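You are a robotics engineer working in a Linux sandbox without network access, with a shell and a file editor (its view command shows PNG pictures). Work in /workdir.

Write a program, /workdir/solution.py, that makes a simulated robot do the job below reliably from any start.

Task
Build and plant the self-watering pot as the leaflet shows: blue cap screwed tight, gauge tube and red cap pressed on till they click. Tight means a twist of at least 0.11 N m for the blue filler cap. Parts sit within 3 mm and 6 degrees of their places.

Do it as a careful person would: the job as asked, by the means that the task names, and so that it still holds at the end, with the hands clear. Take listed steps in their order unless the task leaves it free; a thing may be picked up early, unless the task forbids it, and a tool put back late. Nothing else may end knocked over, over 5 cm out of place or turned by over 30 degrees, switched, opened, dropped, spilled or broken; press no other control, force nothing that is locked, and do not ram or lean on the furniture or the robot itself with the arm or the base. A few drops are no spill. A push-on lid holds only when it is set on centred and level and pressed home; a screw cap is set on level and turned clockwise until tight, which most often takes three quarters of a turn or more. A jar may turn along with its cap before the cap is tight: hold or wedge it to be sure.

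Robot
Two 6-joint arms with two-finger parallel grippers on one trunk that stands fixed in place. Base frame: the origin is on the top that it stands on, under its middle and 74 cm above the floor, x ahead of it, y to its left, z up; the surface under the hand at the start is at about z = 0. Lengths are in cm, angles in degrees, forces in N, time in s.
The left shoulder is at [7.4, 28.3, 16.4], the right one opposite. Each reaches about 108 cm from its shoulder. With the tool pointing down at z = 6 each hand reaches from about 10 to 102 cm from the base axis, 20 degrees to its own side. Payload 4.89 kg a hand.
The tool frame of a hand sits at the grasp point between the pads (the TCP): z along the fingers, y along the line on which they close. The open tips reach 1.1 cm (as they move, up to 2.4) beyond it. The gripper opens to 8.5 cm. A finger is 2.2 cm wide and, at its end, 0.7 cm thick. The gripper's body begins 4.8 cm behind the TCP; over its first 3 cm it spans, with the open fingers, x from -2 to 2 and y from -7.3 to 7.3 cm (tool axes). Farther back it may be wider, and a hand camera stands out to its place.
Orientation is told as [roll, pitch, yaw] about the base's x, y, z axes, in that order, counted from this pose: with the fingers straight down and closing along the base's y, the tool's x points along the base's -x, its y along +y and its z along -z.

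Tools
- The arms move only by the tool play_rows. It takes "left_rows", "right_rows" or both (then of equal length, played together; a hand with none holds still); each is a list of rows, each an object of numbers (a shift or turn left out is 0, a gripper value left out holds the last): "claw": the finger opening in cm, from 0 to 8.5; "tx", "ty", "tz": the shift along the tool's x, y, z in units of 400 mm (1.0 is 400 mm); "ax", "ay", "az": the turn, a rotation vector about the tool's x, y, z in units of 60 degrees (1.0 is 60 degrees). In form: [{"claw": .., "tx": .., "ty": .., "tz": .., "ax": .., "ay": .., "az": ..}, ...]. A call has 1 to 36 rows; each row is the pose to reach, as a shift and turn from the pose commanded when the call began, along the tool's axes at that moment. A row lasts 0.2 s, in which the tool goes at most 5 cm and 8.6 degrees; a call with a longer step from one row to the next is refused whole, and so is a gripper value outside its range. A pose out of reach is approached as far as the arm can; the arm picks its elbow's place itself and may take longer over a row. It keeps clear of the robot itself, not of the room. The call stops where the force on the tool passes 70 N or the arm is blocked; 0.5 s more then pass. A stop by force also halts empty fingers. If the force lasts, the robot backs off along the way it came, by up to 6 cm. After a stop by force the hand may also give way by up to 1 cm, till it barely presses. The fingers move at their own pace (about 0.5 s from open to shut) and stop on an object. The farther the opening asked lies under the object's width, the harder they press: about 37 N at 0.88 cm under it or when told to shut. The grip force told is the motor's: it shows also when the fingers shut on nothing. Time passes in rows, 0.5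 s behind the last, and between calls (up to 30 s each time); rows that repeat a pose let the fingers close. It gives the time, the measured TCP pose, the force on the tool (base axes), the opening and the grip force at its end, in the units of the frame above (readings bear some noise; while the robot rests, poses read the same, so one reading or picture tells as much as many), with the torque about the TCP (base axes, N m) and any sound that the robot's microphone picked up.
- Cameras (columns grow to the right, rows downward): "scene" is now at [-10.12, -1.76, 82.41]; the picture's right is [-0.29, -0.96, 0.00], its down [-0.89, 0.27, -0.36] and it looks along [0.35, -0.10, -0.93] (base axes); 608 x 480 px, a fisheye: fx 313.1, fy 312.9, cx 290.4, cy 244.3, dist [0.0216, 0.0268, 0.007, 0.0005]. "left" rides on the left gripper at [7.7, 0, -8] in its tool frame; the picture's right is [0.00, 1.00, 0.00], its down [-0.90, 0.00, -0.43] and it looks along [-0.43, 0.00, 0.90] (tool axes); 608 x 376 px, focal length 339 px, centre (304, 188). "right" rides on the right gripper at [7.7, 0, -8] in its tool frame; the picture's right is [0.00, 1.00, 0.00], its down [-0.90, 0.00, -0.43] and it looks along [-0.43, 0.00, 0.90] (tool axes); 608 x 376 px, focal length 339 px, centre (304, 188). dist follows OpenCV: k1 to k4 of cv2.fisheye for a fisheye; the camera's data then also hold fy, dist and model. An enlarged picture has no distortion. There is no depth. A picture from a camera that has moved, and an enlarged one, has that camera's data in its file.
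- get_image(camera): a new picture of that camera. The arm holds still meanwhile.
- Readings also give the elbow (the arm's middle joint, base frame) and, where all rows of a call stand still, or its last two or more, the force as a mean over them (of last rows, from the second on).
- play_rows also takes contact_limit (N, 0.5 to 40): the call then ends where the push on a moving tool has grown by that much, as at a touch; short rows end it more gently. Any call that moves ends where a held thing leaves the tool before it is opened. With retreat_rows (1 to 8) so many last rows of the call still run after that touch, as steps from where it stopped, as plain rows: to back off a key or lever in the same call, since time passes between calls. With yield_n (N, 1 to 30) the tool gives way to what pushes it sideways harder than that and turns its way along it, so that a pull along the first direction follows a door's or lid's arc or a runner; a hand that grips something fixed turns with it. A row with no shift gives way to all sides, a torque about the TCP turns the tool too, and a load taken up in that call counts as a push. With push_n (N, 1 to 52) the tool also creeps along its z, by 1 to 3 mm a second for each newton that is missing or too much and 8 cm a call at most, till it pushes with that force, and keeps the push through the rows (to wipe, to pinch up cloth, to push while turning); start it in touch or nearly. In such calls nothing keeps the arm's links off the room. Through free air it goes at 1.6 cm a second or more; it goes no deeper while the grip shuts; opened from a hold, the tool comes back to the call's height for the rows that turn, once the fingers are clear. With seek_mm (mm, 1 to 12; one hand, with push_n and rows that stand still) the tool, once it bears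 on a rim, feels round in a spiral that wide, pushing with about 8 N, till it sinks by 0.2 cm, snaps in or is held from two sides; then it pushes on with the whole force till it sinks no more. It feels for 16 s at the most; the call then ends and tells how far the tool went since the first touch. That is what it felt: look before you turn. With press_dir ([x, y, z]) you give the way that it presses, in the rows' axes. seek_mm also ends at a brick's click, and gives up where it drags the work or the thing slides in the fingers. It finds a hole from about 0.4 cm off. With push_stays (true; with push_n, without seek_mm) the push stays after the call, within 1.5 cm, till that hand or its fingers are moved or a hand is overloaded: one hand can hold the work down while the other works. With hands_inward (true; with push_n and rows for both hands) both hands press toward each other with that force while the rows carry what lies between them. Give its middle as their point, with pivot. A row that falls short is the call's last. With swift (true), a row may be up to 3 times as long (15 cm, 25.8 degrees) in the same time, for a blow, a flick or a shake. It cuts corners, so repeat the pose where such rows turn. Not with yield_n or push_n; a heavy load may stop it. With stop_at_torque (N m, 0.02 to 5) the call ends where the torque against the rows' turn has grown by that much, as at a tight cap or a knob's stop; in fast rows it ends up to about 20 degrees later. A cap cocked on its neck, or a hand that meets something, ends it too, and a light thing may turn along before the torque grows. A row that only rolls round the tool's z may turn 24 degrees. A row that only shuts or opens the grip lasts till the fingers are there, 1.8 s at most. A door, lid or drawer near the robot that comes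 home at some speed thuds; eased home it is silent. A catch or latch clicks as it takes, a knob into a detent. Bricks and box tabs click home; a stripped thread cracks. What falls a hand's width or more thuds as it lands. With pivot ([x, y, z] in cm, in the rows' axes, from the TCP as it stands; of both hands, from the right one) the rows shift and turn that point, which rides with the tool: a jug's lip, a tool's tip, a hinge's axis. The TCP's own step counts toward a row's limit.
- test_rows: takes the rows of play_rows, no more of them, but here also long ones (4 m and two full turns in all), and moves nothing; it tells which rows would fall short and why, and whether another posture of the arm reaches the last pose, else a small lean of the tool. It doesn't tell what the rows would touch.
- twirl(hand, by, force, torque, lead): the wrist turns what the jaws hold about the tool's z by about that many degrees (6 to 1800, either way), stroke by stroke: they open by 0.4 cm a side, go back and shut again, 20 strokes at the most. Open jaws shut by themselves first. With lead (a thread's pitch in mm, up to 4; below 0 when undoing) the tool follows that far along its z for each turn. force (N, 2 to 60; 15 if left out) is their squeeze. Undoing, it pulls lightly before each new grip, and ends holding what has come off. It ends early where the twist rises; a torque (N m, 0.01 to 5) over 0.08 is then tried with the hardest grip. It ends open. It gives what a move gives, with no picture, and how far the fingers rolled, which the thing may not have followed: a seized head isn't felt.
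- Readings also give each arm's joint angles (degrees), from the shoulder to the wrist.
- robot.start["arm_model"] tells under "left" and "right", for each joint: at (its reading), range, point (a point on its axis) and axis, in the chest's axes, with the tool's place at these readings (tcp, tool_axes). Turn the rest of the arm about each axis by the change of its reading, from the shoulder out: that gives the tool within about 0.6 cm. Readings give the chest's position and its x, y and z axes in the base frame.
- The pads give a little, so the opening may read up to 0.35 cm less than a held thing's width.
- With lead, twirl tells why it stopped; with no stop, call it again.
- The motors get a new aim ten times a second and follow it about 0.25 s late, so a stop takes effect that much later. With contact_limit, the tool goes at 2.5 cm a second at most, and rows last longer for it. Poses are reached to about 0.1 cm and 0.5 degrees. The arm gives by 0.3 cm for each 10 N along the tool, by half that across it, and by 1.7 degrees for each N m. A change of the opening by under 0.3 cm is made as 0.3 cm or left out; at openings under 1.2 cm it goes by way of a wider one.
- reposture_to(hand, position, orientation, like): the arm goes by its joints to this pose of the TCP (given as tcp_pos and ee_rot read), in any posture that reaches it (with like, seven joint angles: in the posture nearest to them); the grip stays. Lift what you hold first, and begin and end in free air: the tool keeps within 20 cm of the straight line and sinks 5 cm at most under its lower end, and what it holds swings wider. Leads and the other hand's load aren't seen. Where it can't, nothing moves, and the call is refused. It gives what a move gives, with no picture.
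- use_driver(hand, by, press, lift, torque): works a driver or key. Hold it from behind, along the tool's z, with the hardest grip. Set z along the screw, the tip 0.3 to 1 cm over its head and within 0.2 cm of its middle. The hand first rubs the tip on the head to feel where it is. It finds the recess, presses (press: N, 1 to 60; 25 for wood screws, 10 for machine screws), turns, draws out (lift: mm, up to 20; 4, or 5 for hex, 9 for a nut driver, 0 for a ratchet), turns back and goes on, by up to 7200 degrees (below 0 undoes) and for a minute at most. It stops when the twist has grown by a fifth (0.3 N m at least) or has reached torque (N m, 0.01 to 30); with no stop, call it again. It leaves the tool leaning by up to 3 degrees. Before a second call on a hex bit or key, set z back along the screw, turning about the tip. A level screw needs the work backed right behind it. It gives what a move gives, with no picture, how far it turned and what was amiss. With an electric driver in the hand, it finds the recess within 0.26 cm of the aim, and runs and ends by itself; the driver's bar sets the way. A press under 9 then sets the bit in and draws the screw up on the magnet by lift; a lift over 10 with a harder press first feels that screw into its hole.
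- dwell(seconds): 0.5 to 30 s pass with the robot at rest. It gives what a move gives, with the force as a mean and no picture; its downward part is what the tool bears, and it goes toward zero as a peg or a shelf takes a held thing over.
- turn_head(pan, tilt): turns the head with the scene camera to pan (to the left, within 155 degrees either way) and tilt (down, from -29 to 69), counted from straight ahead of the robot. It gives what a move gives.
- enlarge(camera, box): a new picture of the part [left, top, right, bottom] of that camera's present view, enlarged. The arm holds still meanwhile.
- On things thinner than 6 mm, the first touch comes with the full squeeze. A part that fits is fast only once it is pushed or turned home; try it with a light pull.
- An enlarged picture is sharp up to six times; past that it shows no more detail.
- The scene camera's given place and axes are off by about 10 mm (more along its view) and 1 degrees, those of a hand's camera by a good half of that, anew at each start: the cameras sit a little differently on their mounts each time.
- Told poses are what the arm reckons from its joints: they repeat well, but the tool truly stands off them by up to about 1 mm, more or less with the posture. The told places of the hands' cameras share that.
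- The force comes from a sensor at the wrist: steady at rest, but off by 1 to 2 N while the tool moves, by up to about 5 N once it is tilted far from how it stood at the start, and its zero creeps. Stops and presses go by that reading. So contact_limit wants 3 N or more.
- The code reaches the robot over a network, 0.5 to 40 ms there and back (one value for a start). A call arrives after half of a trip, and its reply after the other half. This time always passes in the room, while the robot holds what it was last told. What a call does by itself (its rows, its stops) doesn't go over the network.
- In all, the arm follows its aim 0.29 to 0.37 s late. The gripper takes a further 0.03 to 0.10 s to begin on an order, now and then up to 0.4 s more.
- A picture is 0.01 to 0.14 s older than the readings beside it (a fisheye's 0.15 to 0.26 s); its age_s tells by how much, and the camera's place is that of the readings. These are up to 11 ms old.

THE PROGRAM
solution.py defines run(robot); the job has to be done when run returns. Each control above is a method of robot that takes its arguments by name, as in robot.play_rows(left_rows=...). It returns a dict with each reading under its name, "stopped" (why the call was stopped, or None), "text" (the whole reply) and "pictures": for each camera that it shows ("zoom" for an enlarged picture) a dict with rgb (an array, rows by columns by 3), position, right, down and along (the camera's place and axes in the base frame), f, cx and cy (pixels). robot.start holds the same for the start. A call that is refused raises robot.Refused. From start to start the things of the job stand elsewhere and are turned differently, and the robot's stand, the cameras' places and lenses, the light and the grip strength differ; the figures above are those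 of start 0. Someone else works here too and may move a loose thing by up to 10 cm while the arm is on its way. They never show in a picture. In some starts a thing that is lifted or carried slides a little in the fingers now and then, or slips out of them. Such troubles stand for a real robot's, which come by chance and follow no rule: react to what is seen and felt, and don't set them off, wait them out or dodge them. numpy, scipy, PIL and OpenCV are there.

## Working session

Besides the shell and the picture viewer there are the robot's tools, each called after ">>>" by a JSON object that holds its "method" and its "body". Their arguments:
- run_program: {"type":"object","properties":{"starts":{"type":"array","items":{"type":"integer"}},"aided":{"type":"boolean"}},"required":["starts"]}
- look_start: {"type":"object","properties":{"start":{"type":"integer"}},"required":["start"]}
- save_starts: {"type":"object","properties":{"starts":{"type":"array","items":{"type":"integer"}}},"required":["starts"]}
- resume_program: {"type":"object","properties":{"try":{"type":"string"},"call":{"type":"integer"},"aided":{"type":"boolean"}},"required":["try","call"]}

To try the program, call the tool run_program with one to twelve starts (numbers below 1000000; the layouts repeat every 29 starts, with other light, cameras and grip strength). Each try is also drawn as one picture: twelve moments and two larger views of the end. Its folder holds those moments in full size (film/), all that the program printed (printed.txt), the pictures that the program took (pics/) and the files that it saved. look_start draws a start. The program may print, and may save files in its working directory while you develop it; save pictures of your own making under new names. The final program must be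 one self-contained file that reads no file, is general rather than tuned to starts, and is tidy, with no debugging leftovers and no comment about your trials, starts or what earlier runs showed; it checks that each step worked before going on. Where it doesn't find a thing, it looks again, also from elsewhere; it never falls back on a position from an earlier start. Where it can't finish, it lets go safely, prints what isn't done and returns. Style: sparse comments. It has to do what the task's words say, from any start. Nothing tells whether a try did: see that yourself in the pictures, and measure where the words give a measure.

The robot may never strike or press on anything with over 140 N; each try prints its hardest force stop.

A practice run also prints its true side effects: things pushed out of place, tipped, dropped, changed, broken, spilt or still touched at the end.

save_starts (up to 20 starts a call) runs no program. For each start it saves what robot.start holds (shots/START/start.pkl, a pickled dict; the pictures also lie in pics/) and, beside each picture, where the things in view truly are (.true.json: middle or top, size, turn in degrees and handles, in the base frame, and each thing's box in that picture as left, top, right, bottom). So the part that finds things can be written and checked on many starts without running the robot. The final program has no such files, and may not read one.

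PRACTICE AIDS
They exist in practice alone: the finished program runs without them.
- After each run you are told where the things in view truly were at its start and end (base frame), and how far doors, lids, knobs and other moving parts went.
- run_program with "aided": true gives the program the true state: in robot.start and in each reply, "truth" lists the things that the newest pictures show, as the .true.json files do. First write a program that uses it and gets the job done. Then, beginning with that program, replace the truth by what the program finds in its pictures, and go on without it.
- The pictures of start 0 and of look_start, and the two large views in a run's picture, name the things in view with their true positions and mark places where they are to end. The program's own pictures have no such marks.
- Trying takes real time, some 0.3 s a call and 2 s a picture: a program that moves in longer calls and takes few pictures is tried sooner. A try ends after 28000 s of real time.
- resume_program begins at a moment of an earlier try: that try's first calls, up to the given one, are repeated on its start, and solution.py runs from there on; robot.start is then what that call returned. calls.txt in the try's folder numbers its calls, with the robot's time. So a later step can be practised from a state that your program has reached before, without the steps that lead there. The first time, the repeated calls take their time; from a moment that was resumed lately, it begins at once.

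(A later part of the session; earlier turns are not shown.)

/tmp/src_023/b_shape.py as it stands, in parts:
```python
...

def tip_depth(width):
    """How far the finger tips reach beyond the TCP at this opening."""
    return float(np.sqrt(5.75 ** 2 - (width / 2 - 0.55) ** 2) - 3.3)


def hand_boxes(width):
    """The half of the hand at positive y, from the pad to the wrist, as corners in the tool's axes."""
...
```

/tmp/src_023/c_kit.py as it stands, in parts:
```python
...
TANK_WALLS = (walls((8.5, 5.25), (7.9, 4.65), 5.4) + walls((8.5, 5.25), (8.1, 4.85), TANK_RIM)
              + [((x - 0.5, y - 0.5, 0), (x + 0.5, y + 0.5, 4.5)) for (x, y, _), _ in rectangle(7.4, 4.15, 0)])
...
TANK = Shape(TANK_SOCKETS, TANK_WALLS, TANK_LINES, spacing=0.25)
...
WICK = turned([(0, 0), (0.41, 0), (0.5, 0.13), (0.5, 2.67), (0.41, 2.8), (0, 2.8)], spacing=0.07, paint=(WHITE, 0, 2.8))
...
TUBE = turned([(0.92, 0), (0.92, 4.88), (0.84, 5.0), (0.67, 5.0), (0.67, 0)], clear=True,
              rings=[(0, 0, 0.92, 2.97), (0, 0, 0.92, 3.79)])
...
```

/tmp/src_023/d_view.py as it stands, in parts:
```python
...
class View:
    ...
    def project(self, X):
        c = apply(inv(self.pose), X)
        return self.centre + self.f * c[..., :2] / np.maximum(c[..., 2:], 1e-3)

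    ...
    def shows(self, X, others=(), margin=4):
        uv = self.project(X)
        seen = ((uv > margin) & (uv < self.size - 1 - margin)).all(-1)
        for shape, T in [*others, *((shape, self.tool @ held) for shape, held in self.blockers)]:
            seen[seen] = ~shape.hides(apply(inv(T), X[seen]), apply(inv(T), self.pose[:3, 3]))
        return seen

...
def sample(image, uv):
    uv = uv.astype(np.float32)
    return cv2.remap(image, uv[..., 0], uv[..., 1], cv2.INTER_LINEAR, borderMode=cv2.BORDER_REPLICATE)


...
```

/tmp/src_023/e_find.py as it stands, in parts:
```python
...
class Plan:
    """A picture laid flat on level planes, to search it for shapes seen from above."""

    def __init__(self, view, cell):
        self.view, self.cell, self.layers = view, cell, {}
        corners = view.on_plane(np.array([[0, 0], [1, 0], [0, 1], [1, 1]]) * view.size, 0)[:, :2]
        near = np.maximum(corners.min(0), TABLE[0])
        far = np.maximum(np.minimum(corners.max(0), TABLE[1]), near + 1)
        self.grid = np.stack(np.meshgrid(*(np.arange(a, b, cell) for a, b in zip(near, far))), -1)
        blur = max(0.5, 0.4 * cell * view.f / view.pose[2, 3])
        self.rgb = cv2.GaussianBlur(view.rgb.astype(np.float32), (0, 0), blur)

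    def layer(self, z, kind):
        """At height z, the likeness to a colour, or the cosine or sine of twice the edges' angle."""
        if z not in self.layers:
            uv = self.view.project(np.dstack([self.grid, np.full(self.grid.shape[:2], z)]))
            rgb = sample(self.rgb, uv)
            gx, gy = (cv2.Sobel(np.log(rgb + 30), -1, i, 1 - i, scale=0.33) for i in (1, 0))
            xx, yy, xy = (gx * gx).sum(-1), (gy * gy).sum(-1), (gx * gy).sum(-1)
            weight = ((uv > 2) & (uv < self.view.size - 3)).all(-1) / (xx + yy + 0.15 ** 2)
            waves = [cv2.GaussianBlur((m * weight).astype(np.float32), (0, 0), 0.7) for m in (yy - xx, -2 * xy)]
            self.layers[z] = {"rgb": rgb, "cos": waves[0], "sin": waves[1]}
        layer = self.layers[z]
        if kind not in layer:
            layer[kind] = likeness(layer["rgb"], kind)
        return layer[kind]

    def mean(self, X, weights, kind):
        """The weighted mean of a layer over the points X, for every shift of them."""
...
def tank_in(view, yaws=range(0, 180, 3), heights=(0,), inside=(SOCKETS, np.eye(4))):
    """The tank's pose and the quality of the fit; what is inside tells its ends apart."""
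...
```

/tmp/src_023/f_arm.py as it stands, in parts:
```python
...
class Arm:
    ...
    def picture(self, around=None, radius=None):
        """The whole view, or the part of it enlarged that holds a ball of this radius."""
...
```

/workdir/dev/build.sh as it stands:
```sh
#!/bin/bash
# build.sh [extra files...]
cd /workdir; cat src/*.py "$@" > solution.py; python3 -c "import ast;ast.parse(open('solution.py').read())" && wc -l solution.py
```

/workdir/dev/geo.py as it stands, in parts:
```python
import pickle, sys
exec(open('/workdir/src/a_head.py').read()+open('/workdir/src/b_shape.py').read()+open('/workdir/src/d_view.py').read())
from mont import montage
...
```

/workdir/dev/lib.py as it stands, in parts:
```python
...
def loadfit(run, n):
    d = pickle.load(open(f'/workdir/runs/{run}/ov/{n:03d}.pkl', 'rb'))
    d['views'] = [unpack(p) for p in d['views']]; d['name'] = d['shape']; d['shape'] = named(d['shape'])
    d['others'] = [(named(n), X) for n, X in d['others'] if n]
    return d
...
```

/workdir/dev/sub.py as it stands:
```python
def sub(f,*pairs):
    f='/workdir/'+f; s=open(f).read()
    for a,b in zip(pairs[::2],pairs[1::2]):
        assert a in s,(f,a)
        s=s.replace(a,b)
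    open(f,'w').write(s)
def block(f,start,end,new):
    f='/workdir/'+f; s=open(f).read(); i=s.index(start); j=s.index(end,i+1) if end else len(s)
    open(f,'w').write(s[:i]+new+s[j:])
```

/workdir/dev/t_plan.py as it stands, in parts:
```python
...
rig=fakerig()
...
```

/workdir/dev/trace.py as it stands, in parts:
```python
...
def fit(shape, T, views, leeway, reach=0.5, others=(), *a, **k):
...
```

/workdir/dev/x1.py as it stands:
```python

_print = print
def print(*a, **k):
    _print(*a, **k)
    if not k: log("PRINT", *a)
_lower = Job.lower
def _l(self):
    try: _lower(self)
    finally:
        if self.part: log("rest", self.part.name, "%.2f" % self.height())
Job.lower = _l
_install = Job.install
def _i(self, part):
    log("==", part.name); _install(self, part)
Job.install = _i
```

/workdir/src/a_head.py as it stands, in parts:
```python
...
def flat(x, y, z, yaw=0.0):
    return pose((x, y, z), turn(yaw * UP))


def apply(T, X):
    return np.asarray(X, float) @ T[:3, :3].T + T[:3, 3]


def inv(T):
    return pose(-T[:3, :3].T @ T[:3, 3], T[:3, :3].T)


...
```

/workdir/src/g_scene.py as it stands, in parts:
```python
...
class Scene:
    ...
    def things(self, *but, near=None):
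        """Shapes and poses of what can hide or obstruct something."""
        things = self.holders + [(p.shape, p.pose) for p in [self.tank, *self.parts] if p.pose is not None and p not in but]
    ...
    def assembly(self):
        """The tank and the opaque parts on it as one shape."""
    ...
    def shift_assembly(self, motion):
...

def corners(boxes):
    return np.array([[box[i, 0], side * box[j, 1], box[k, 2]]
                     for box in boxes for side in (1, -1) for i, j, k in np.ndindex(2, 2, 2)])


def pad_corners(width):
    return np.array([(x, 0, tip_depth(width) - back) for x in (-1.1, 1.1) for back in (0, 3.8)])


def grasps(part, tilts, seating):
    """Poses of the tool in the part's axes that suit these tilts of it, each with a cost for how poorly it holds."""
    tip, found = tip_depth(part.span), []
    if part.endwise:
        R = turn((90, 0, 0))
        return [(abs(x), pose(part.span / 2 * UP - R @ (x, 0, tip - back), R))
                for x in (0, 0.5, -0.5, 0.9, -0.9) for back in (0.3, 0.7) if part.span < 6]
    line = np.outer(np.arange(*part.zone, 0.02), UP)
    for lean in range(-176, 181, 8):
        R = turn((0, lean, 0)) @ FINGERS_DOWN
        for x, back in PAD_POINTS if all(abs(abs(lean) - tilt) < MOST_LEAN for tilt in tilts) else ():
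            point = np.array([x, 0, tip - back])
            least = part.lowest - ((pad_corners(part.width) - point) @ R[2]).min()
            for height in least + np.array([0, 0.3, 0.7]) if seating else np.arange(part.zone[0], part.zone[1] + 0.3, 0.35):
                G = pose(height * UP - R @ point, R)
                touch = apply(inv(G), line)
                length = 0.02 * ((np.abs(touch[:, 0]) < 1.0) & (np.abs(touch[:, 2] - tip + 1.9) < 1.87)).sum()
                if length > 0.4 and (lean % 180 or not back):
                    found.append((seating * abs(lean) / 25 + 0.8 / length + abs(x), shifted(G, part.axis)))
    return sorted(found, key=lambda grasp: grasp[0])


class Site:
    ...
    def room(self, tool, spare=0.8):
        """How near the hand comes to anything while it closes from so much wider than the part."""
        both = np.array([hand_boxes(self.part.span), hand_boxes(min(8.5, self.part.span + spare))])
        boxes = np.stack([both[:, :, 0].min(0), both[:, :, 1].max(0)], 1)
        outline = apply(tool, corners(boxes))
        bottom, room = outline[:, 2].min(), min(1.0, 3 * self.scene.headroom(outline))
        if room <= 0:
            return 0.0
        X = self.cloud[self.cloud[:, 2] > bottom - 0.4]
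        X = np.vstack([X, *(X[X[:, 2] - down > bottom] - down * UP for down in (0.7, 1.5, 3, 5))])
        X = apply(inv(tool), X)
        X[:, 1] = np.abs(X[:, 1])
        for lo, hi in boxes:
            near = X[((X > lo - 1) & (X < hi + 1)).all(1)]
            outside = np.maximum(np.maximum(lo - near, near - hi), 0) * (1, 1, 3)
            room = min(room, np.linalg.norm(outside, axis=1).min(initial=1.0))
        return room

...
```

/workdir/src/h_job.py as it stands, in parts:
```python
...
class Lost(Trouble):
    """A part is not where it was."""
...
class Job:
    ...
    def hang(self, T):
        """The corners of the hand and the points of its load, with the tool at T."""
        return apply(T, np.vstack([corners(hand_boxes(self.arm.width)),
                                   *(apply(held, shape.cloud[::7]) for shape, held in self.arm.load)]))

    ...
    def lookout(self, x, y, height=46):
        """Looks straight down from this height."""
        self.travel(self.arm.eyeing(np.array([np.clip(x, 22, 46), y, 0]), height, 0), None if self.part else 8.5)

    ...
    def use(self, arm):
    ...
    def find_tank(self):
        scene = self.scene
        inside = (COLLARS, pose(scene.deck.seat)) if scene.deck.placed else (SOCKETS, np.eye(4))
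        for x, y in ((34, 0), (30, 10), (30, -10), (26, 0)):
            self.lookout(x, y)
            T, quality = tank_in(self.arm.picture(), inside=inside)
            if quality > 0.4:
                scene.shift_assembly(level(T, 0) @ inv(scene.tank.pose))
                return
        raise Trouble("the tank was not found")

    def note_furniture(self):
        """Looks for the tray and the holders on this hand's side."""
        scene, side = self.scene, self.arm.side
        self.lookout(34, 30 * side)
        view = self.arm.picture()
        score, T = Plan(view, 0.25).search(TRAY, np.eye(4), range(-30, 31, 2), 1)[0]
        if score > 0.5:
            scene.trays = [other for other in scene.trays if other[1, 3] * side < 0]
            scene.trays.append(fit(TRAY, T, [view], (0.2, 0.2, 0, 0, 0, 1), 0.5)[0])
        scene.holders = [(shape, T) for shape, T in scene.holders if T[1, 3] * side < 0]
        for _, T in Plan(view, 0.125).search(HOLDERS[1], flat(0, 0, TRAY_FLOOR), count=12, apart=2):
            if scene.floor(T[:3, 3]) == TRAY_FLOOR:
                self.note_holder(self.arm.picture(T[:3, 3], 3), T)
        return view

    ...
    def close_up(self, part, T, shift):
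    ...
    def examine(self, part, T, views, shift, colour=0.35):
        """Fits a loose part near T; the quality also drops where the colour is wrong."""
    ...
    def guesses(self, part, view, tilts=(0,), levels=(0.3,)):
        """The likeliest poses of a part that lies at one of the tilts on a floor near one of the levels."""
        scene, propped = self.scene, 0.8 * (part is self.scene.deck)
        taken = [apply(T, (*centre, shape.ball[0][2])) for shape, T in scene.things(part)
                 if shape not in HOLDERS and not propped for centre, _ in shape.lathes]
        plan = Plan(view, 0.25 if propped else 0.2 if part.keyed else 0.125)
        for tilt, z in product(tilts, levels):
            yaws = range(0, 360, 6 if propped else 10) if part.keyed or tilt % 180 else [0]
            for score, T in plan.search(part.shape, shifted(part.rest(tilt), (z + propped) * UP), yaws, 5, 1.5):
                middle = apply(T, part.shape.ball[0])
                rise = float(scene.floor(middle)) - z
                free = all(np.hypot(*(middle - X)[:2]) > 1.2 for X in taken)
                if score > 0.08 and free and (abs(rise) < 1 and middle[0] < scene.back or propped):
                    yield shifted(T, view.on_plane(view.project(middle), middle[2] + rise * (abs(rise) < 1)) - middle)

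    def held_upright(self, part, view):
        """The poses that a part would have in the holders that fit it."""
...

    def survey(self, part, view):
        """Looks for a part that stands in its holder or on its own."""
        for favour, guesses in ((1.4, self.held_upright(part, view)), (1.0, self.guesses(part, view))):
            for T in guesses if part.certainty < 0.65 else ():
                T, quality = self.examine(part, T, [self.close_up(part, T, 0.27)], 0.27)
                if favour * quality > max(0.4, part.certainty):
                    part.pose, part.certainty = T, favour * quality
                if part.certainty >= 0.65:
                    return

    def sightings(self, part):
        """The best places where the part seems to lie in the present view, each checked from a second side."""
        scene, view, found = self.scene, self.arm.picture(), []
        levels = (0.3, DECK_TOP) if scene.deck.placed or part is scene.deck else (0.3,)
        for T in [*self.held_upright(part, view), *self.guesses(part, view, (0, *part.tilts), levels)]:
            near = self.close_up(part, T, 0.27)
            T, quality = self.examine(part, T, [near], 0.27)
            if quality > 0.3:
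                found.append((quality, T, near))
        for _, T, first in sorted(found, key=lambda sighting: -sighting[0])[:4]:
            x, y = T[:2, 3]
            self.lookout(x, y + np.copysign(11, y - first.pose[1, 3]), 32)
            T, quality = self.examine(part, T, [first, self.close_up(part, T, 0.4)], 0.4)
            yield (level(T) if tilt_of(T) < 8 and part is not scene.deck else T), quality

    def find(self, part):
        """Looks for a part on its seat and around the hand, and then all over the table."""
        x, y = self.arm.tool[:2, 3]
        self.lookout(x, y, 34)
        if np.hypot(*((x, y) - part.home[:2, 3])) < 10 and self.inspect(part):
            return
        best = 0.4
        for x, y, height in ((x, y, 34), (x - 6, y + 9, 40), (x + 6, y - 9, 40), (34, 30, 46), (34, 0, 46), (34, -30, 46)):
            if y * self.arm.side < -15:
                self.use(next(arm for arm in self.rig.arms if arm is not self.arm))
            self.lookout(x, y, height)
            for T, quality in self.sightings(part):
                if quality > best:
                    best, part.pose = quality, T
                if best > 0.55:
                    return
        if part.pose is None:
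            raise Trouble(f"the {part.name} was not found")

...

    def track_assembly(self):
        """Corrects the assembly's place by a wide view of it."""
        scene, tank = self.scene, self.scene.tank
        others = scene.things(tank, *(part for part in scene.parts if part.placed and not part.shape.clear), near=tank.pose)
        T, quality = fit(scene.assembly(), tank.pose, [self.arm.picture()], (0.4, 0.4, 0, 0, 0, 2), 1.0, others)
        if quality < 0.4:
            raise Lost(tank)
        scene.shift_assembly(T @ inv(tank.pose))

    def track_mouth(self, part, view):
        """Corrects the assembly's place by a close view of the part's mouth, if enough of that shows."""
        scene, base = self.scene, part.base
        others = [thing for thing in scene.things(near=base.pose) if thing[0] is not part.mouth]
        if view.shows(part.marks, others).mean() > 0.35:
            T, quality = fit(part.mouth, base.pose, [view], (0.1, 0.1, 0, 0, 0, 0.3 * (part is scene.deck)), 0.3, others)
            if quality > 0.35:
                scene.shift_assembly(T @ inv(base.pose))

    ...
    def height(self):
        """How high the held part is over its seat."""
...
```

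View /tmp/m.jpg

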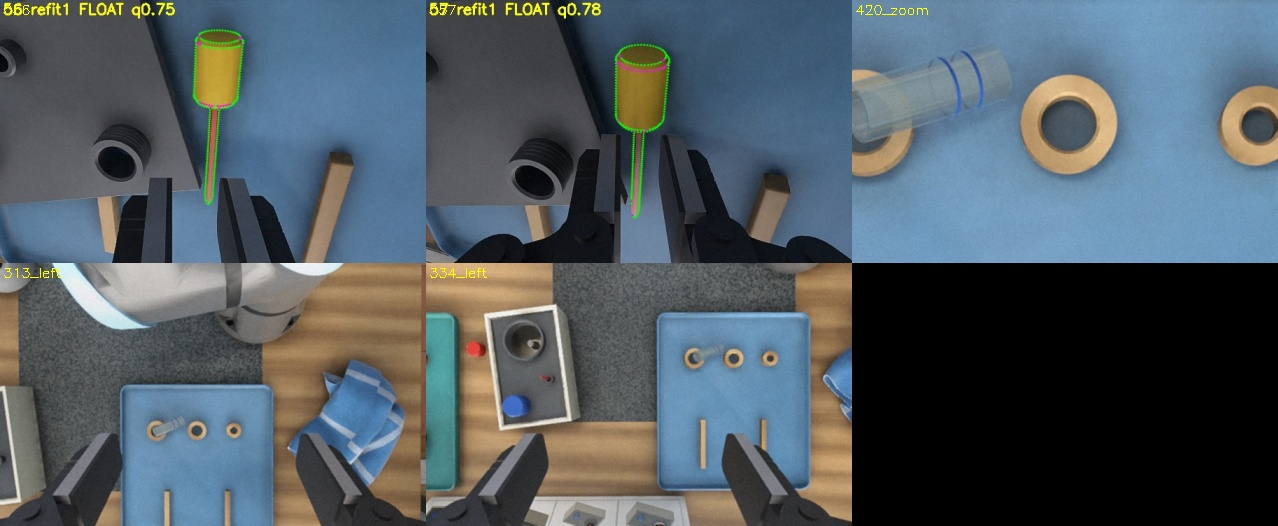

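```bash
cd /workdir; for r in 019 024 025; do for d in runs/${r}_*; do awk -v d=$d '/==/{p=$3} /track_assembly/{split($7,a,"n"); q=substr($5,2); if (a[2]<170 || q<0.62) print d, p, $1, $5, $7}' $d/log.txt; done; done | grep -v 17011 | head -40; python3 - <<'E'
exec(open('/workdir/dev/lib.py').read())
print(len(TANK.points))
E
```

```text
runs/019_start12 deck 177.9 q0.99 n49
runs/019_start15 inner 516.4 q0.60 n616
runs/019_start21 deck 172.9 q0.91 n154
runs/024_start27011 deck 177.4 q0.70 n151
runs/025_start14007 deck 177.8 q0.90 n152
runs/025_start30013 wick 104.8 q0.10 n550
runs/025_start33017 wick 277.5 q0.61 n457
runs/025_start33017 deck 354.7 q0.66 n127
runs/025_start33017 strainer 460.9 q0.09 n1132
926
```

```bash
cd /workdir; python3 - <<'E'
exec(open('/workdir/dev/sub.py').read())
block('src/h_job.py','    def track_assembly(self):','    def track_mouth(','''    def track_assembly(self):
        """Corrects the assembly's place by a wide view of it, unless the load hides it."""
        scene, tank, view = self.scene, self.scene.tank, self.arm.picture()
        others = scene.things(tank, *(part for part in scene.parts if part.placed and not part.shape.clear), near=tank.pose)
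        if view.shows(apply(tank.pose, TANK.points), [(TANK, tank.pose)]).mean() > 0.08:
            T, quality = fit(scene.assembly(), tank.pose, [view], (0.4, 0.4, 0, 0, 0, 2), 1.0, others)
            if quality < 0.4:
                raise Lost(tank)
            scene.shift_assembly(T @ inv(tank.pose))

''')
sub('src/h_job.py',
'''            T, quality = tank_in(self.arm.picture(), inside=inside)
            if quality > 0.4:''','''            view = self.arm.picture()
            T, quality = tank_in(view, inside=inside)
            if quality > 0.4 and view.shows(apply(T, TANK.points)).mean() > 0.5:''',
'''        """Looks straight down from this height."""
''','''        """Looks straight down from this height, with the other hand if the place is too far over."""
        if y * self.arm.side < -15:
            self.use(next(arm for arm in self.rig.arms if arm is not self.arm))
''',
'''            if y * self.arm.side < -15:
                self.use(next(arm for arm in self.rig.arms if arm is not self.arm))
            self.lookout(x, y, height)''','''            self.lookout(x, y, height)''',
'''        plan = Plan(view, 0.25 if propped else 0.2 if part.keyed else 0.125)
''','''        lookalikes = [apply(scene.tank.pose, corners_of(box)) for box in TANK_WALLS if part.shape in (WICK, TUBE)]
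        plan = Plan(view, 0.25 if propped else 0.2 if part.keyed else 0.125, lookalikes)
''')
block('src/h_job.py','    def survey(self','    def sightings(','''    def survey(self, part, view):
        """Looks for a part that stands in its holder or on its own."""
        for favour, guesses in ((2, self.held_upright(part, view)), (1, self.guesses(part, view))):
            for T in guesses if part.certainty < 0.65 else ():
                T, quality = self.examine(part, T, [self.close_up(part, T, 0.27)], 0.27)
                if favour * quality > max(0.4, part.certainty):
                    part.pose, part.certainty = T, favour * quality
                if part.certainty >= 0.65:
                    return

''')
sub('src/e_find.py',
'''    """A picture laid flat on level planes, to search it for shapes seen from above."""

    def __init__(self, view, cell):
        self.view, self.cell, self.layers = view, cell, {}
''','''    """A picture laid flat on level planes, to search it for shapes seen from above.

    Edges do not count where the picture shows one of the ignored bodies, which are given by their corners.
    """

    def __init__(self, view, cell, ignored=()):
        self.view, self.cell, self.layers = view, cell, {}
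        valid = np.ones(view.rgb.shape[:2], np.float32)
        for body in ignored:
            cv2.fillConvexPoly(valid, cv2.convexHull(np.rint(view.project(body)).astype(np.int32)), 0)
        self.valid = cv2.erode(valid, np.ones((5, 5)), borderValue=0)
''',
'''weight = ((uv > 2) & (uv < self.view.size - 3)).all(-1) / (xx + yy + 0.15 ** 2)''','''weight = sample(self.valid, uv) / (xx + yy + 0.15 ** 2)''')
sub('src/b_shape.py','''def tip_depth(width):''','''def corners_of(box):
    return np.array(list(product(*np.transpose(box))))


def tip_depth(width):''')
block('src/g_scene.py','def corners(boxes):','def pad_corners','''def hand_corners(boxes):
    return np.vstack([corners_of(box) * (1, side, 1) for box in boxes for side in (1, -1)])


''')
sub('src/g_scene.py','apply(tool, corners(boxes))','apply(tool, hand_corners(boxes))',
'''                length = 0.02 * ((np.abs(touch[:, 0]) < 1.0) & (np.abs(touch[:, 2] - tip + 1.9) < 1.87)).sum()
                if length > 0.4 and (lean % 180 or not back):''','''                bite = np.minimum(1.0 - np.abs(touch[:, 0]), 1.87 - np.abs(touch[:, 2] - tip + 1.9))
                length = 0.02 * (bite > 0).sum()
                if length > 0.4 and bite.max() > 0.2 and (lean % 180 or not back):''')
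sub('src/h_job.py','np.vstack([corners(hand_boxes(self.arm.width)),','np.vstack([hand_corners(hand_boxes(self.arm.width)),')
E
grep -n "corners(" src/*.py dev/t_plan.py; python3 - <<'E'
exec(open('/workdir/dev/lib.py').read())
import time
b=hand_boxes(2.)
t=time.time()
for i in range(200): hand_corners(b)
print((time.time()-t)/200)
d=loadfit('025_start33017',42); v=d['views'][0]
p=Plan(v,.125,[apply(flat(38.6,-1.4,0,120.4),corners_of(b)) for b in TANK_WALLS]); print(p.valid.mean(), p.valid[:4,100], p.valid.dtype)
E
```

```text
src/g_scene.py:165:def hand_corners(boxes):
src/g_scene.py:169:def pad_corners(width):
src/g_scene.py:185:            least = part.lowest - ((pad_corners(part.width) - point) @ R[2]).min()
src/g_scene.py:210:        outline = apply(tool, hand_corners(boxes))
src/g_scene.py:267:        if apply(G, pad_corners(self.part.width))[:, 2].min() < self.part.lowest - 0.2:
src/h_job.py:24:        return apply(T, np.vstack([hand_corners(hand_boxes(self.arm.width)),
0.00012258768081665038
0.67932445 [0. 0. 1. 1.] float32
```

```bash
cd /workdir; dev/build.sh dev/trace.py dev/x1.py; cp -r src /tmp/src_026
```

```text
1605 solution.py
```

>>> {"method": "run_program", "body": {"starts": [22,23,24,25,26,27,28,46,29,30,31,32]}}

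```text
start 22: the program ran to its end; ended at 671 s after 395 calls; force stops 0; side effects: none; picture: runs/026_start22/film.png
truly, at the start (base frame, cm): pot tank middle [33.0, 5.0, 2.8], turned 175.0 degrees; yellow float middle [28.0, 32.0, 4.2], turned -90.0 degrees; grey deck middle [38.7, 36.3, 2.0], turned 113.0 degrees; green strainer middle [29.9, -9.2, 1.7], turned 162.0 degrees; black inner pot middle [41.0, -21.0, 2.6], turned -90.0 degrees; baby alocasia middle [40.3, -31.0, 4.5], turned -90.0 degrees; blue filler cap middle [33.8, -17.2, 1.6], turned 150.0 degrees; clear gauge tube middle [28.0, 25.5, 2.9], turned -90.0 degrees; red gauge cap middle [26.4, -28.2, 1.1], turned -77.0 degrees; self-watering pot leaflet middle [61.3, 4.4, 13.3], turned -90.0 degrees; teal planter tray middle [35.0, -26.0, 0.8], turned -90.0 degrees; blue planter tray middle [35.0, 32.0, 0.8], turned -90.0 degrees
truly, at the end (base frame, cm): pot tank middle [33.0, 5.0, 2.8], turned 174.0 degrees; clay wick middle [37.0, 4.6, 2.2], turned -141.0 degrees; yellow float middle [30.8, 2.4, 4.6], turned -153.0 degrees; grey deck middle [33.0, 5.0, 5.5], turned 174.0 degrees; black inner pot middle [37.1, 4.6, 5.3], turned -65.0 degrees; baby alocasia middle [37.0, 4.3, 7.7], turned 175.0 degrees; blue filler cap middle [28.1, 7.6, 6.4], turned 117.0 degrees; clear gauge tube middle [30.7, 2.4, 7.6], turned -140.0 degrees; red gauge cap middle [30.7, 2.4, 10.0], turned -7.0 degrees
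The pot is built and planted.

start 23: the program ran to its end; ended at 613 s after 370 calls; force stops 0; side effects: none; picture: runs/026_start23/film.png
truly, at the start (base frame, cm): pot tank middle [28.9, 4.9, 2.8], turned 19.0 degrees; grey deck middle [39.9, 35.0, 2.1], turned 87.0 degrees; green strainer middle [23.2, -31.7, 2.1], turned 108.0 degrees; black inner pot middle [41.0, -21.0, 2.6], turned -90.0 degrees; baby alocasia middle [40.3, -31.0, 4.5], turned -90.0 degrees; blue filler cap middle [33.2, -15.6, 1.6], turned -167.0 degrees; red gauge cap middle [29.9, -36.5, 1.1], turned 21.0 degrees; self-watering pot leaflet middle [61.0, 0.2, 13.3], turned -90.0 degrees; teal planter tray middle [35.0, -26.0, 0.8], turned -90.0 degrees; blue planter tray middle [35.0, 32.0, 0.8], turned -90.0 degrees; tube plug middle [54.3, -57.0, 0.7], turned 90.0 degrees; tube plug middle [54.3, -58.9, 0.7], turned 90.0 degrees; tube plug middle [54.3, -60.8, 0.7], turned 90.0 degrees; tube plug middle [54.3, -62.7, 0.7], turned 90.0 degrees
truly, at the end (base frame, cm): pot tank middle [28.7, 4.9, 2.8], turned 20.0 degrees; clay wick middle [25.0, 3.5, 2.2], turned -100.0 degrees; yellow float middle [29.7, 8.1, 4.6], turned -134.0 degrees; grey deck middle [28.7, 4.8, 5.5], turned 20.0 degrees; black inner pot middle [24.9, 3.5, 5.3], turned -55.0 degrees; baby alocasia middle [24.8, 3.8, 7.7], turned 20.0 degrees; blue filler cap middle [34.2, 4.7, 6.4], turned 126.0 degrees; clear gauge tube middle [29.6, 8.1, 7.6], turned -116.0 degrees; red gauge cap middle [29.6, 8.1, 10.0], turned 161.0 degrees
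The pot is built and planted.

start 24: the program ran to its end; ended at 593 s after 354 calls; force stops 0; side effects: none; picture: runs/026_start24/film.png
truly, at the start (base frame, cm): pot tank middle [38.5, 4.6, 2.8], turned -15.0 degrees; grey deck middle [48.9, 35.1, 2.4], turned -8.0 degrees; green strainer middle [33.1, -25.4, 2.1], turned -16.0 degrees; black inner pot middle [41.0, -21.0, 2.6], turned -90.0 degrees; baby alocasia middle [40.3, -31.0, 4.5], turned -90.0 degrees; blue filler cap middle [34.9, -36.2, 1.6], turned 24.0 degrees; red gauge cap middle [25.7, -9.3, 0.7], turned 73.0 degrees; self-watering pot leaflet middle [61.4, 2.0, 13.3], turned -90.0 degrees; blue planter tray middle [35.0, 32.0, 0.8], turned -90.0 degrees; teal planter tray middle [35.0, -26.0, 0.8], turned -90.0 degrees
truly, at the end (base frame, cm): pot tank middle [38.5, 4.6, 2.8], turned -15.0 degrees; clay wick middle [34.7, 5.6, 2.2], turned -99.0 degrees; yellow float middle [41.2, 6.7, 4.6], turned -139.0 degrees; grey deck middle [38.6, 4.6, 5.5], turned -15.0 degrees; black inner pot middle [34.7, 5.7, 5.3], turned -59.0 degrees; baby alocasia middle [34.8, 6.0, 7.7], turned -16.0 degrees; blue filler cap middle [43.1, 1.4, 6.4], turned 100.0 degrees; clear gauge tube middle [41.3, 6.8, 7.6], turned -74.0 degrees; red gauge cap middle [41.3, 6.8, 10.0], turned 74.0 degrees
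The pot is built and planted.

start 25: the program ran to its end; ended at 702 s after 394 calls; force stops 0; side effects: none; picture: runs/026_start25/film.png
truly, at the start (base frame, cm): pot tank middle [29.7, -7.0, 2.8], turned 123.0 degrees; yellow float middle [28.0, 27.0, 4.2], turned -90.0 degrees; grey deck middle [38.9, 23.9, 2.1], turned -81.0 degrees; black inner pot middle [41.0, -26.0, 2.6], turned -90.0 degrees; baby alocasia middle [40.3, -36.0, 4.5], turned -90.0 degrees; blue filler cap middle [31.5, -27.7, 1.6], turned 171.0 degrees; clear gauge tube middle [28.0, 20.5, 2.9], turned -90.0 degrees; self-watering pot leaflet middle [60.5, -2.0, 13.3], turned -90.0 degrees; teal planter tray middle [35.0, -31.0, 0.8], turned -90.0 degrees; tube plug middle [54.3, -62.0, 0.7], turned 90.0 degrees; tube plug middle [54.3, -63.9, 0.7], turned 90.0 degrees; blue planter tray middle [35.0, 27.0, 0.8], turned -90.0 degrees; tube plug middle [54.3, -65.8, 0.7], turned 90.0 degrees; tube plug middle [54.3, -67.7, 0.7], turned 90.0 degrees
truly, at the end (base frame, cm): pot tank middle [29.7, -7.0, 2.8], turned 123.0 degrees; clay wick middle [31.9, -10.4, 2.2], turned -178.0 degrees; yellow float middle [26.3, -6.8, 4.6], turned -133.0 degrees; grey deck middle [29.7, -7.0, 5.5], turned 122.0 degrees; black inner pot middle [31.9, -10.3, 5.3], turned -72.0 degrees; baby alocasia middle [31.6, -10.5, 7.7], turned 122.0 degrees; blue filler cap middle [28.7, -1.5, 6.4], turned -154.0 degrees; clear gauge tube middle [26.3, -6.8, 7.6], turned -102.0 degrees; red gauge cap middle [26.3, -6.8, 10.0], turned -16.0 degrees
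The pot is built and planted.

start 26: the program ran to its end; ended at 683 s after 385 calls; force stops 0; side effects: none; picture: runs/026_start26/film.png
truly, at the start (base frame, cm): pot tank middle [31.9, -0.4, 2.8], turned -149.0 degrees; grey deck middle [41.0, 35.6, 2.0], turned -85.0 degrees; green strainer middle [31.9, -19.5, 2.1], turned 134.0 degrees; black inner pot middle [41.0, -21.0, 2.6], turned -90.0 degrees; baby alocasia middle [40.3, -31.0, 4.5], turned -90.0 degrees; blue filler cap middle [34.8, -45.2, 1.2], turned -32.0 degrees; clear gauge tube middle [28.0, 25.5, 2.9], turned -90.0 degrees; red gauge cap middle [23.2, -33.4, 1.1], turned -76.0 degrees; self-watering pot leaflet middle [60.8, 3.2, 13.3], turned -90.0 degrees; blue planter tray middle [35.0, 32.0, 0.8], turned -90.0 degrees; teal planter tray middle [35.0, -26.0, 0.8], turned -90.0 degrees
truly, at the end (base frame, cm): pot tank middle [31.9, -0.4, 2.8], turned -150.0 degrees; clay wick middle [35.4, 1.6, 2.2], turned -157.0 degrees; yellow float middle [31.6, -3.9, 4.6], turned -157.0 degrees; grey deck middle [31.9, -0.5, 5.5], turned -150.0 degrees; black inner pot middle [35.4, 1.5, 5.3], turned -61.0 degrees; baby alocasia middle [35.5, 1.2, 7.7], turned -150.0 degrees; blue filler cap middle [26.4, -1.4, 6.4], turned 51.0 degrees; clear gauge tube middle [31.6, -3.9, 7.6], turned -119.0 degrees; red gauge cap middle [31.6, -3.9, 10.0], turned -46.0 degrees
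blue cap: the blue cap is not where it was
plant: the plant is caught 0.5 cm over its seat
The pot is built and planted.

start 27: the program ran to its end; ended at 722 s after 419 calls; force stops 0; side effects: none; picture: runs/026_start27/film.png
truly, at the start (base frame, cm): pot tank middle [31.0, 2.7, 2.8], turned -135.0 degrees; grey deck middle [43.0, 35.0, 2.1], turned -131.0 degrees; green strainer middle [33.7, -32.8, 2.1], turned 54.0 degrees; black inner pot middle [41.0, -21.0, 2.6], turned -90.0 degrees; baby alocasia middle [40.3, -31.0, 4.5], turned -90.0 degrees; blue filler cap middle [23.3, -43.7, 1.2], turned -86.0 degrees; red gauge cap middle [30.7, -21.7, 1.1], turned 85.0 degrees; teal planter tray middle [35.0, -26.0, 0.8], turned -90.0 degrees; self-watering pot leaflet middle [61.2, -0.7, 13.3], turned -91.0 degrees; blue planter tray middle [35.0, 32.0, 0.8], turned -90.0 degrees; tube plug middle [54.3, -57.0, 0.7], turned 90.0 degrees
truly, at the end (base frame, cm): pot tank middle [30.9, 2.7, 2.8], turned -136.0 degrees; clay wick middle [33.8, 5.5, 2.2], turned -152.0 degrees; yellow float middle [31.3, -0.7, 4.6], turned -155.0 degrees; grey deck middle [30.9, 2.7, 5.5], turned -137.0 degrees; black inner pot middle [33.8, 5.5, 5.3], turned -46.0 degrees; baby alocasia middle [34.0, 5.2, 7.7], turned -137.0 degrees; blue filler cap middle [25.8, 0.7, 6.4], turned 49.0 degrees; clear gauge tube middle [31.4, -0.7, 7.6], turned -136.0 degrees; red gauge cap middle [31.4, -0.7, 10.0], turned 99.0 degrees
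float: the float is caught 0.4 cm over its seat
float: the float is caught 0.3 cm over its seat
The pot is built and planted.

start 28: the program ran to its end; ended at 669 s after 376 calls; force stops 0; side effects: none; picture: runs/026_start28/film.png
truly, at the start (base frame, cm): pot tank middle [30.4, 0.2, 2.8], turned 16.0 degrees; grey deck middle [48.5, 34.1, 2.2], turned 51.0 degrees; green strainer middle [31.8, -31.6, 2.1], turned 174.0 degrees; black inner pot middle [39.6, -19.5, 2.6], turned -90.0 degrees; baby alocasia middle [38.9, -29.5, 4.5], turned -90.0 degrees; blue filler cap middle [30.7, -44.8, 1.2], turned -143.0 degrees; red gauge cap middle [31.7, -23.0, 1.1], turned -84.0 degrees; self-watering pot leaflet middle [60.5, 3.0, 13.3], turned -90.0 degrees; teal planter tray middle [33.6, -24.5, 0.8], turned -90.0 degrees; blue planter tray middle [35.0, 32.0, 0.8], turned -90.0 degrees
truly, at the end (base frame, cm): pot tank middle [30.5, 0.2, 2.8], turned 16.0 degrees; clay wick middle [26.6, -0.9, 2.2], turned -122.0 degrees; yellow float middle [31.6, 3.5, 4.6], turned -140.0 degrees; grey deck middle [30.6, 0.3, 5.5], turned 16.0 degrees; black inner pot middle [26.7, -0.9, 5.3], turned -55.0 degrees; baby alocasia middle [26.6, -0.6, 7.7], turned 17.0 degrees; blue filler cap middle [36.1, -0.2, 6.4], turned -2.0 degrees; clear gauge tube middle [31.7, 3.5, 7.6], turned -148.0 degrees; red gauge cap middle [31.7, 3.5, 10.0], turned -75.0 degrees
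float: the float is caught 0.4 cm over its seat
red cap: the red cap is not where it was
The pot is built and planted.

start 46: the program ran to its end; ended at 696 s after 410 calls; force stops 0; side effects: none; picture: runs/026_start46/film.png
truly, at the start (base frame, cm): pot tank middle [24.7, 0.4, 2.8], turned 96.0 degrees; grey deck middle [42.6, 33.4, 2.2], turned 177.0 degrees; green strainer middle [20.0, -44.8, 1.7], turned 150.0 degrees; black inner pot middle [36.0, -21.0, 2.6], turned -90.0 degrees; baby alocasia middle [35.3, -31.0, 4.5], turned -90.0 degrees; blue filler cap middle [28.2, -15.3, 1.6], turned -137.0 degrees; clear gauge tube middle [22.9, 24.1, 2.9], turned -89.0 degrees; red gauge cap middle [29.9, -25.1, 1.1], turned 9.0 degrees; self-watering pot leaflet middle [56.4, 3.5, 13.3], turned -91.0 degrees; teal planter tray middle [30.0, -26.0, 0.8], turned -90.0 degrees; tube plug middle [49.3, -57.0, 0.7], turned 90.0 degrees; tube plug middle [49.3, -58.9, 0.7], turned 90.0 degrees; tube plug middle [49.3, -60.8, 0.7], turned 90.0 degrees; tube plug middle [49.3, -62.7, 0.7], turned 90.0 degrees
truly, at the end (base frame, cm): pot tank middle [24.7, 0.4, 2.8], turned 96.0 degrees; clay wick middle [25.1, -3.6, 2.2], turned -112.0 degrees; yellow float middle [21.7, 2.1, 4.6], turned -157.0 degrees; grey deck middle [24.6, 0.5, 5.5], turned 96.0 degrees; black inner pot middle [25.1, -3.5, 5.3], turned -24.0 degrees; baby alocasia middle [24.8, -3.6, 7.7], turned 97.0 degrees; blue filler cap middle [26.1, 5.9, 6.4], turned 170.0 degrees; clear gauge tube middle [21.7, 2.2, 7.6], turned -112.0 degrees; red gauge cap middle [21.7, 2.2, 10.0], turned -15.0 degrees
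deck: no way to grip the deck
The pot is built and planted.

start 29: the program ran to its end; ended at 617 s after 356 calls; force stops 0; side effects: none; picture: runs/026_start29/film.png
truly, at the start (base frame, cm): pot tank middle [39.6, 7.2, 2.8], turned 155.0 degrees; yellow float middle [28.0, 32.0, 4.2], turned -90.0 degrees; grey deck middle [39.5, 25.2, 2.1], turned -97.0 degrees; green strainer middle [25.6, -31.2, 2.1], turned 73.0 degrees; black inner pot middle [40.5, -21.9, 2.6], turned -92.0 degrees; baby alocasia middle [39.5, -31.8, 4.5], turned -92.0 degrees; blue filler cap middle [24.3, -9.6, 1.2], turned -23.0 degrees; clear gauge tube middle [28.0, 25.5, 2.9], turned -90.0 degrees; red gauge cap middle [34.3, -21.1, 1.1], turned -79.0 degrees; self-watering pot leaflet middle [61.3, -2.1, 13.3], turned -88.0 degrees; blue planter tray middle [35.0, 32.0, 0.8], turned -90.0 degrees; teal planter tray middle [34.3, -26.7, 0.8], turned -92.0 degrees
truly, at the end (base frame, cm): pot tank middle [39.6, 7.2, 2.8], turned 155.0 degrees; clay wick middle [43.3, 5.5, 2.2], turned -145.0 degrees; yellow float middle [36.6, 5.5, 4.6], turned -152.0 degrees; grey deck middle [39.7, 7.2, 5.5], turned 155.0 degrees; black inner pot middle [43.4, 5.4, 5.3], turned -57.0 degrees; baby alocasia middle [43.3, 5.1, 7.7], turned 155.0 degrees; blue filler cap middle [35.9, 11.2, 6.4], turned -32.0 degrees; clear gauge tube middle [36.7, 5.5, 7.6], turned -85.0 degrees; red gauge cap middle [36.7, 5.5, 10.0], turned -47.0 degrees
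The pot is built and planted.

start 30: the program ran to its end; ended at 609 s after 356 calls; force stops 0; side effects: none; picture: runs/026_start30/film.png
truly, at the start (base frame, cm): pot tank middle [29.4, -0.5, 2.8], turned -120.0 degrees; yellow float middle [23.0, 32.0, 4.2], turned -90.0 degrees; grey deck middle [34.9, 24.9, 2.1], turned 40.0 degrees; green strainer middle [28.5, -39.4, 1.7], turned -143.0 degrees; black inner pot middle [36.0, -21.0, 2.6], turned -90.0 degrees; baby alocasia middle [35.3, -31.0, 4.5], turned -90.0 degrees; clear gauge tube middle [23.0, 25.5, 2.9], turned -90.0 degrees; red gauge cap middle [29.9, -22.9, 1.1], turned 128.0 degrees; self-watering pot leaflet middle [55.5, 3.0, 13.3], turned -90.0 degrees; blue planter tray middle [30.0, 32.0, 0.8], turned -90.0 degrees; tube plug middle [49.3, -57.0, 0.7], turned 90.0 degrees; tube plug middle [49.3, -58.9, 0.7], turned 90.0 degrees; teal planter tray middle [30.0, -26.0, 0.8], turned -90.0 degrees
truly, at the end (base frame, cm): pot tank middle [29.3, -0.5, 2.8], turned -121.0 degrees; clay wick middle [31.4, 2.9, 2.2], turned -151.0 degrees; yellow float middle [30.8, -3.7, 4.6], turned -98.0 degrees; grey deck middle [29.4, -0.5, 5.5], turned -121.0 degrees; black inner pot middle [31.5, 2.9, 5.3], turned -45.0 degrees; baby alocasia middle [31.8, 2.8, 7.7], turned -121.0 degrees; blue filler cap middle [25.0, -4.0, 6.4], turned 28.0 degrees; clear gauge tube middle [30.8, -3.7, 7.6], turned -120.0 degrees; red gauge cap middle [30.8, -3.7, 10.0], turned -158.0 degrees
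The pot is built and planted.

start 31: the program ran to its end; ended at 591 s after 339 calls; force stops 0; side effects: none; picture: runs/026_start31/film.png
truly, at the start (base frame, cm): pot tank middle [38.1, -2.2, 2.8], turned -95.0 degrees; yellow float middle [28.0, 32.0, 4.2], turned -90.0 degrees; grey deck middle [40.3, 26.2, 2.1], turned -40.0 degrees; green strainer middle [26.1, -9.7, 1.7], turned -32.0 degrees; black inner pot middle [41.0, -21.0, 2.6], turned -90.0 degrees; baby alocasia middle [40.3, -31.0, 4.5], turned -90.0 degrees; blue filler cap middle [27.6, -24.6, 1.6], turned -105.0 degrees; clear gauge tube middle [28.0, 25.5, 2.9], turned -90.0 degrees; self-watering pot leaflet middle [60.5, 3.0, 13.3], turned -90.0 degrees; blue planter tray middle [35.0, 32.0, 0.8], turned -90.0 degrees; teal planter tray middle [35.0, -26.0, 0.8], turned -90.0 degrees
truly, at the end (base frame, cm): pot tank middle [38.1, -2.2, 2.8], turned -95.0 degrees; clay wick middle [38.5, 1.8, 2.2], turned -80.0 degrees; yellow float middle [40.7, -4.5, 4.6], turned -147.0 degrees; grey deck middle [38.1, -2.2, 5.5], turned -96.0 degrees; black inner pot middle [38.6, 1.8, 5.3], turned -36.0 degrees; baby alocasia middle [38.9, 1.8, 7.7], turned -97.0 degrees; blue filler cap middle [35.6, -7.2, 6.4], turned -168.0 degrees; clear gauge tube middle [40.7, -4.5, 7.6], turned -127.0 degrees; red gauge cap middle [40.7, -4.5, 10.0], turned 101.0 degrees
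The pot is built and planted.

start 32: the program ran to its end; ended at 625 s after 367 calls; force stops 0; side effects: none; picture: runs/026_start32/film.png
truly, at the start (base frame, cm): pot tank middle [36.6, 1.8, 2.8], turned -97.0 degrees; grey deck middle [32.3, 32.9, 1.8], turned -101.0 degrees; green strainer middle [22.0, -10.2, 1.7], turned 119.0 degrees; black inner pot middle [35.0, -21.8, 2.6], turned -91.0 degrees; baby alocasia middle [34.0, -31.8, 4.5], turned -91.0 degrees; blue filler cap middle [26.5, -36.0, 1.6], turned 35.0 degrees; red gauge cap middle [26.9, -9.5, 0.7], turned -31.0 degrees; self-watering pot leaflet middle [55.5, 3.0, 13.3], turned -90.0 degrees; blue planter tray middle [30.0, 32.0, 0.8], turned -90.0 degrees; teal planter tray middle [28.8, -26.7, 0.8], turned -91.0 degrees
truly, at the end (base frame, cm): pot tank middle [36.6, 1.8, 2.8], turned -97.0 degrees; clay wick middle [37.2, 5.8, 2.2], turned -128.0 degrees; yellow float middle [39.1, -0.6, 4.6], turned -140.0 degrees; grey deck middle [36.7, 1.8, 5.5], turned -97.0 degrees; black inner pot middle [37.2, 5.8, 5.3], turned -39.0 degrees; baby alocasia middle [37.5, 5.8, 7.7], turned -97.0 degrees; blue filler cap middle [34.1, -3.1, 6.4], turned -164.0 degrees; clear gauge tube middle [39.2, -0.5, 7.6], turned -127.0 degrees; red gauge cap middle [39.2, -0.5, 10.0], turned -54.0 degrees
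deck: the deck is not where it was
The pot is built and planted.
```

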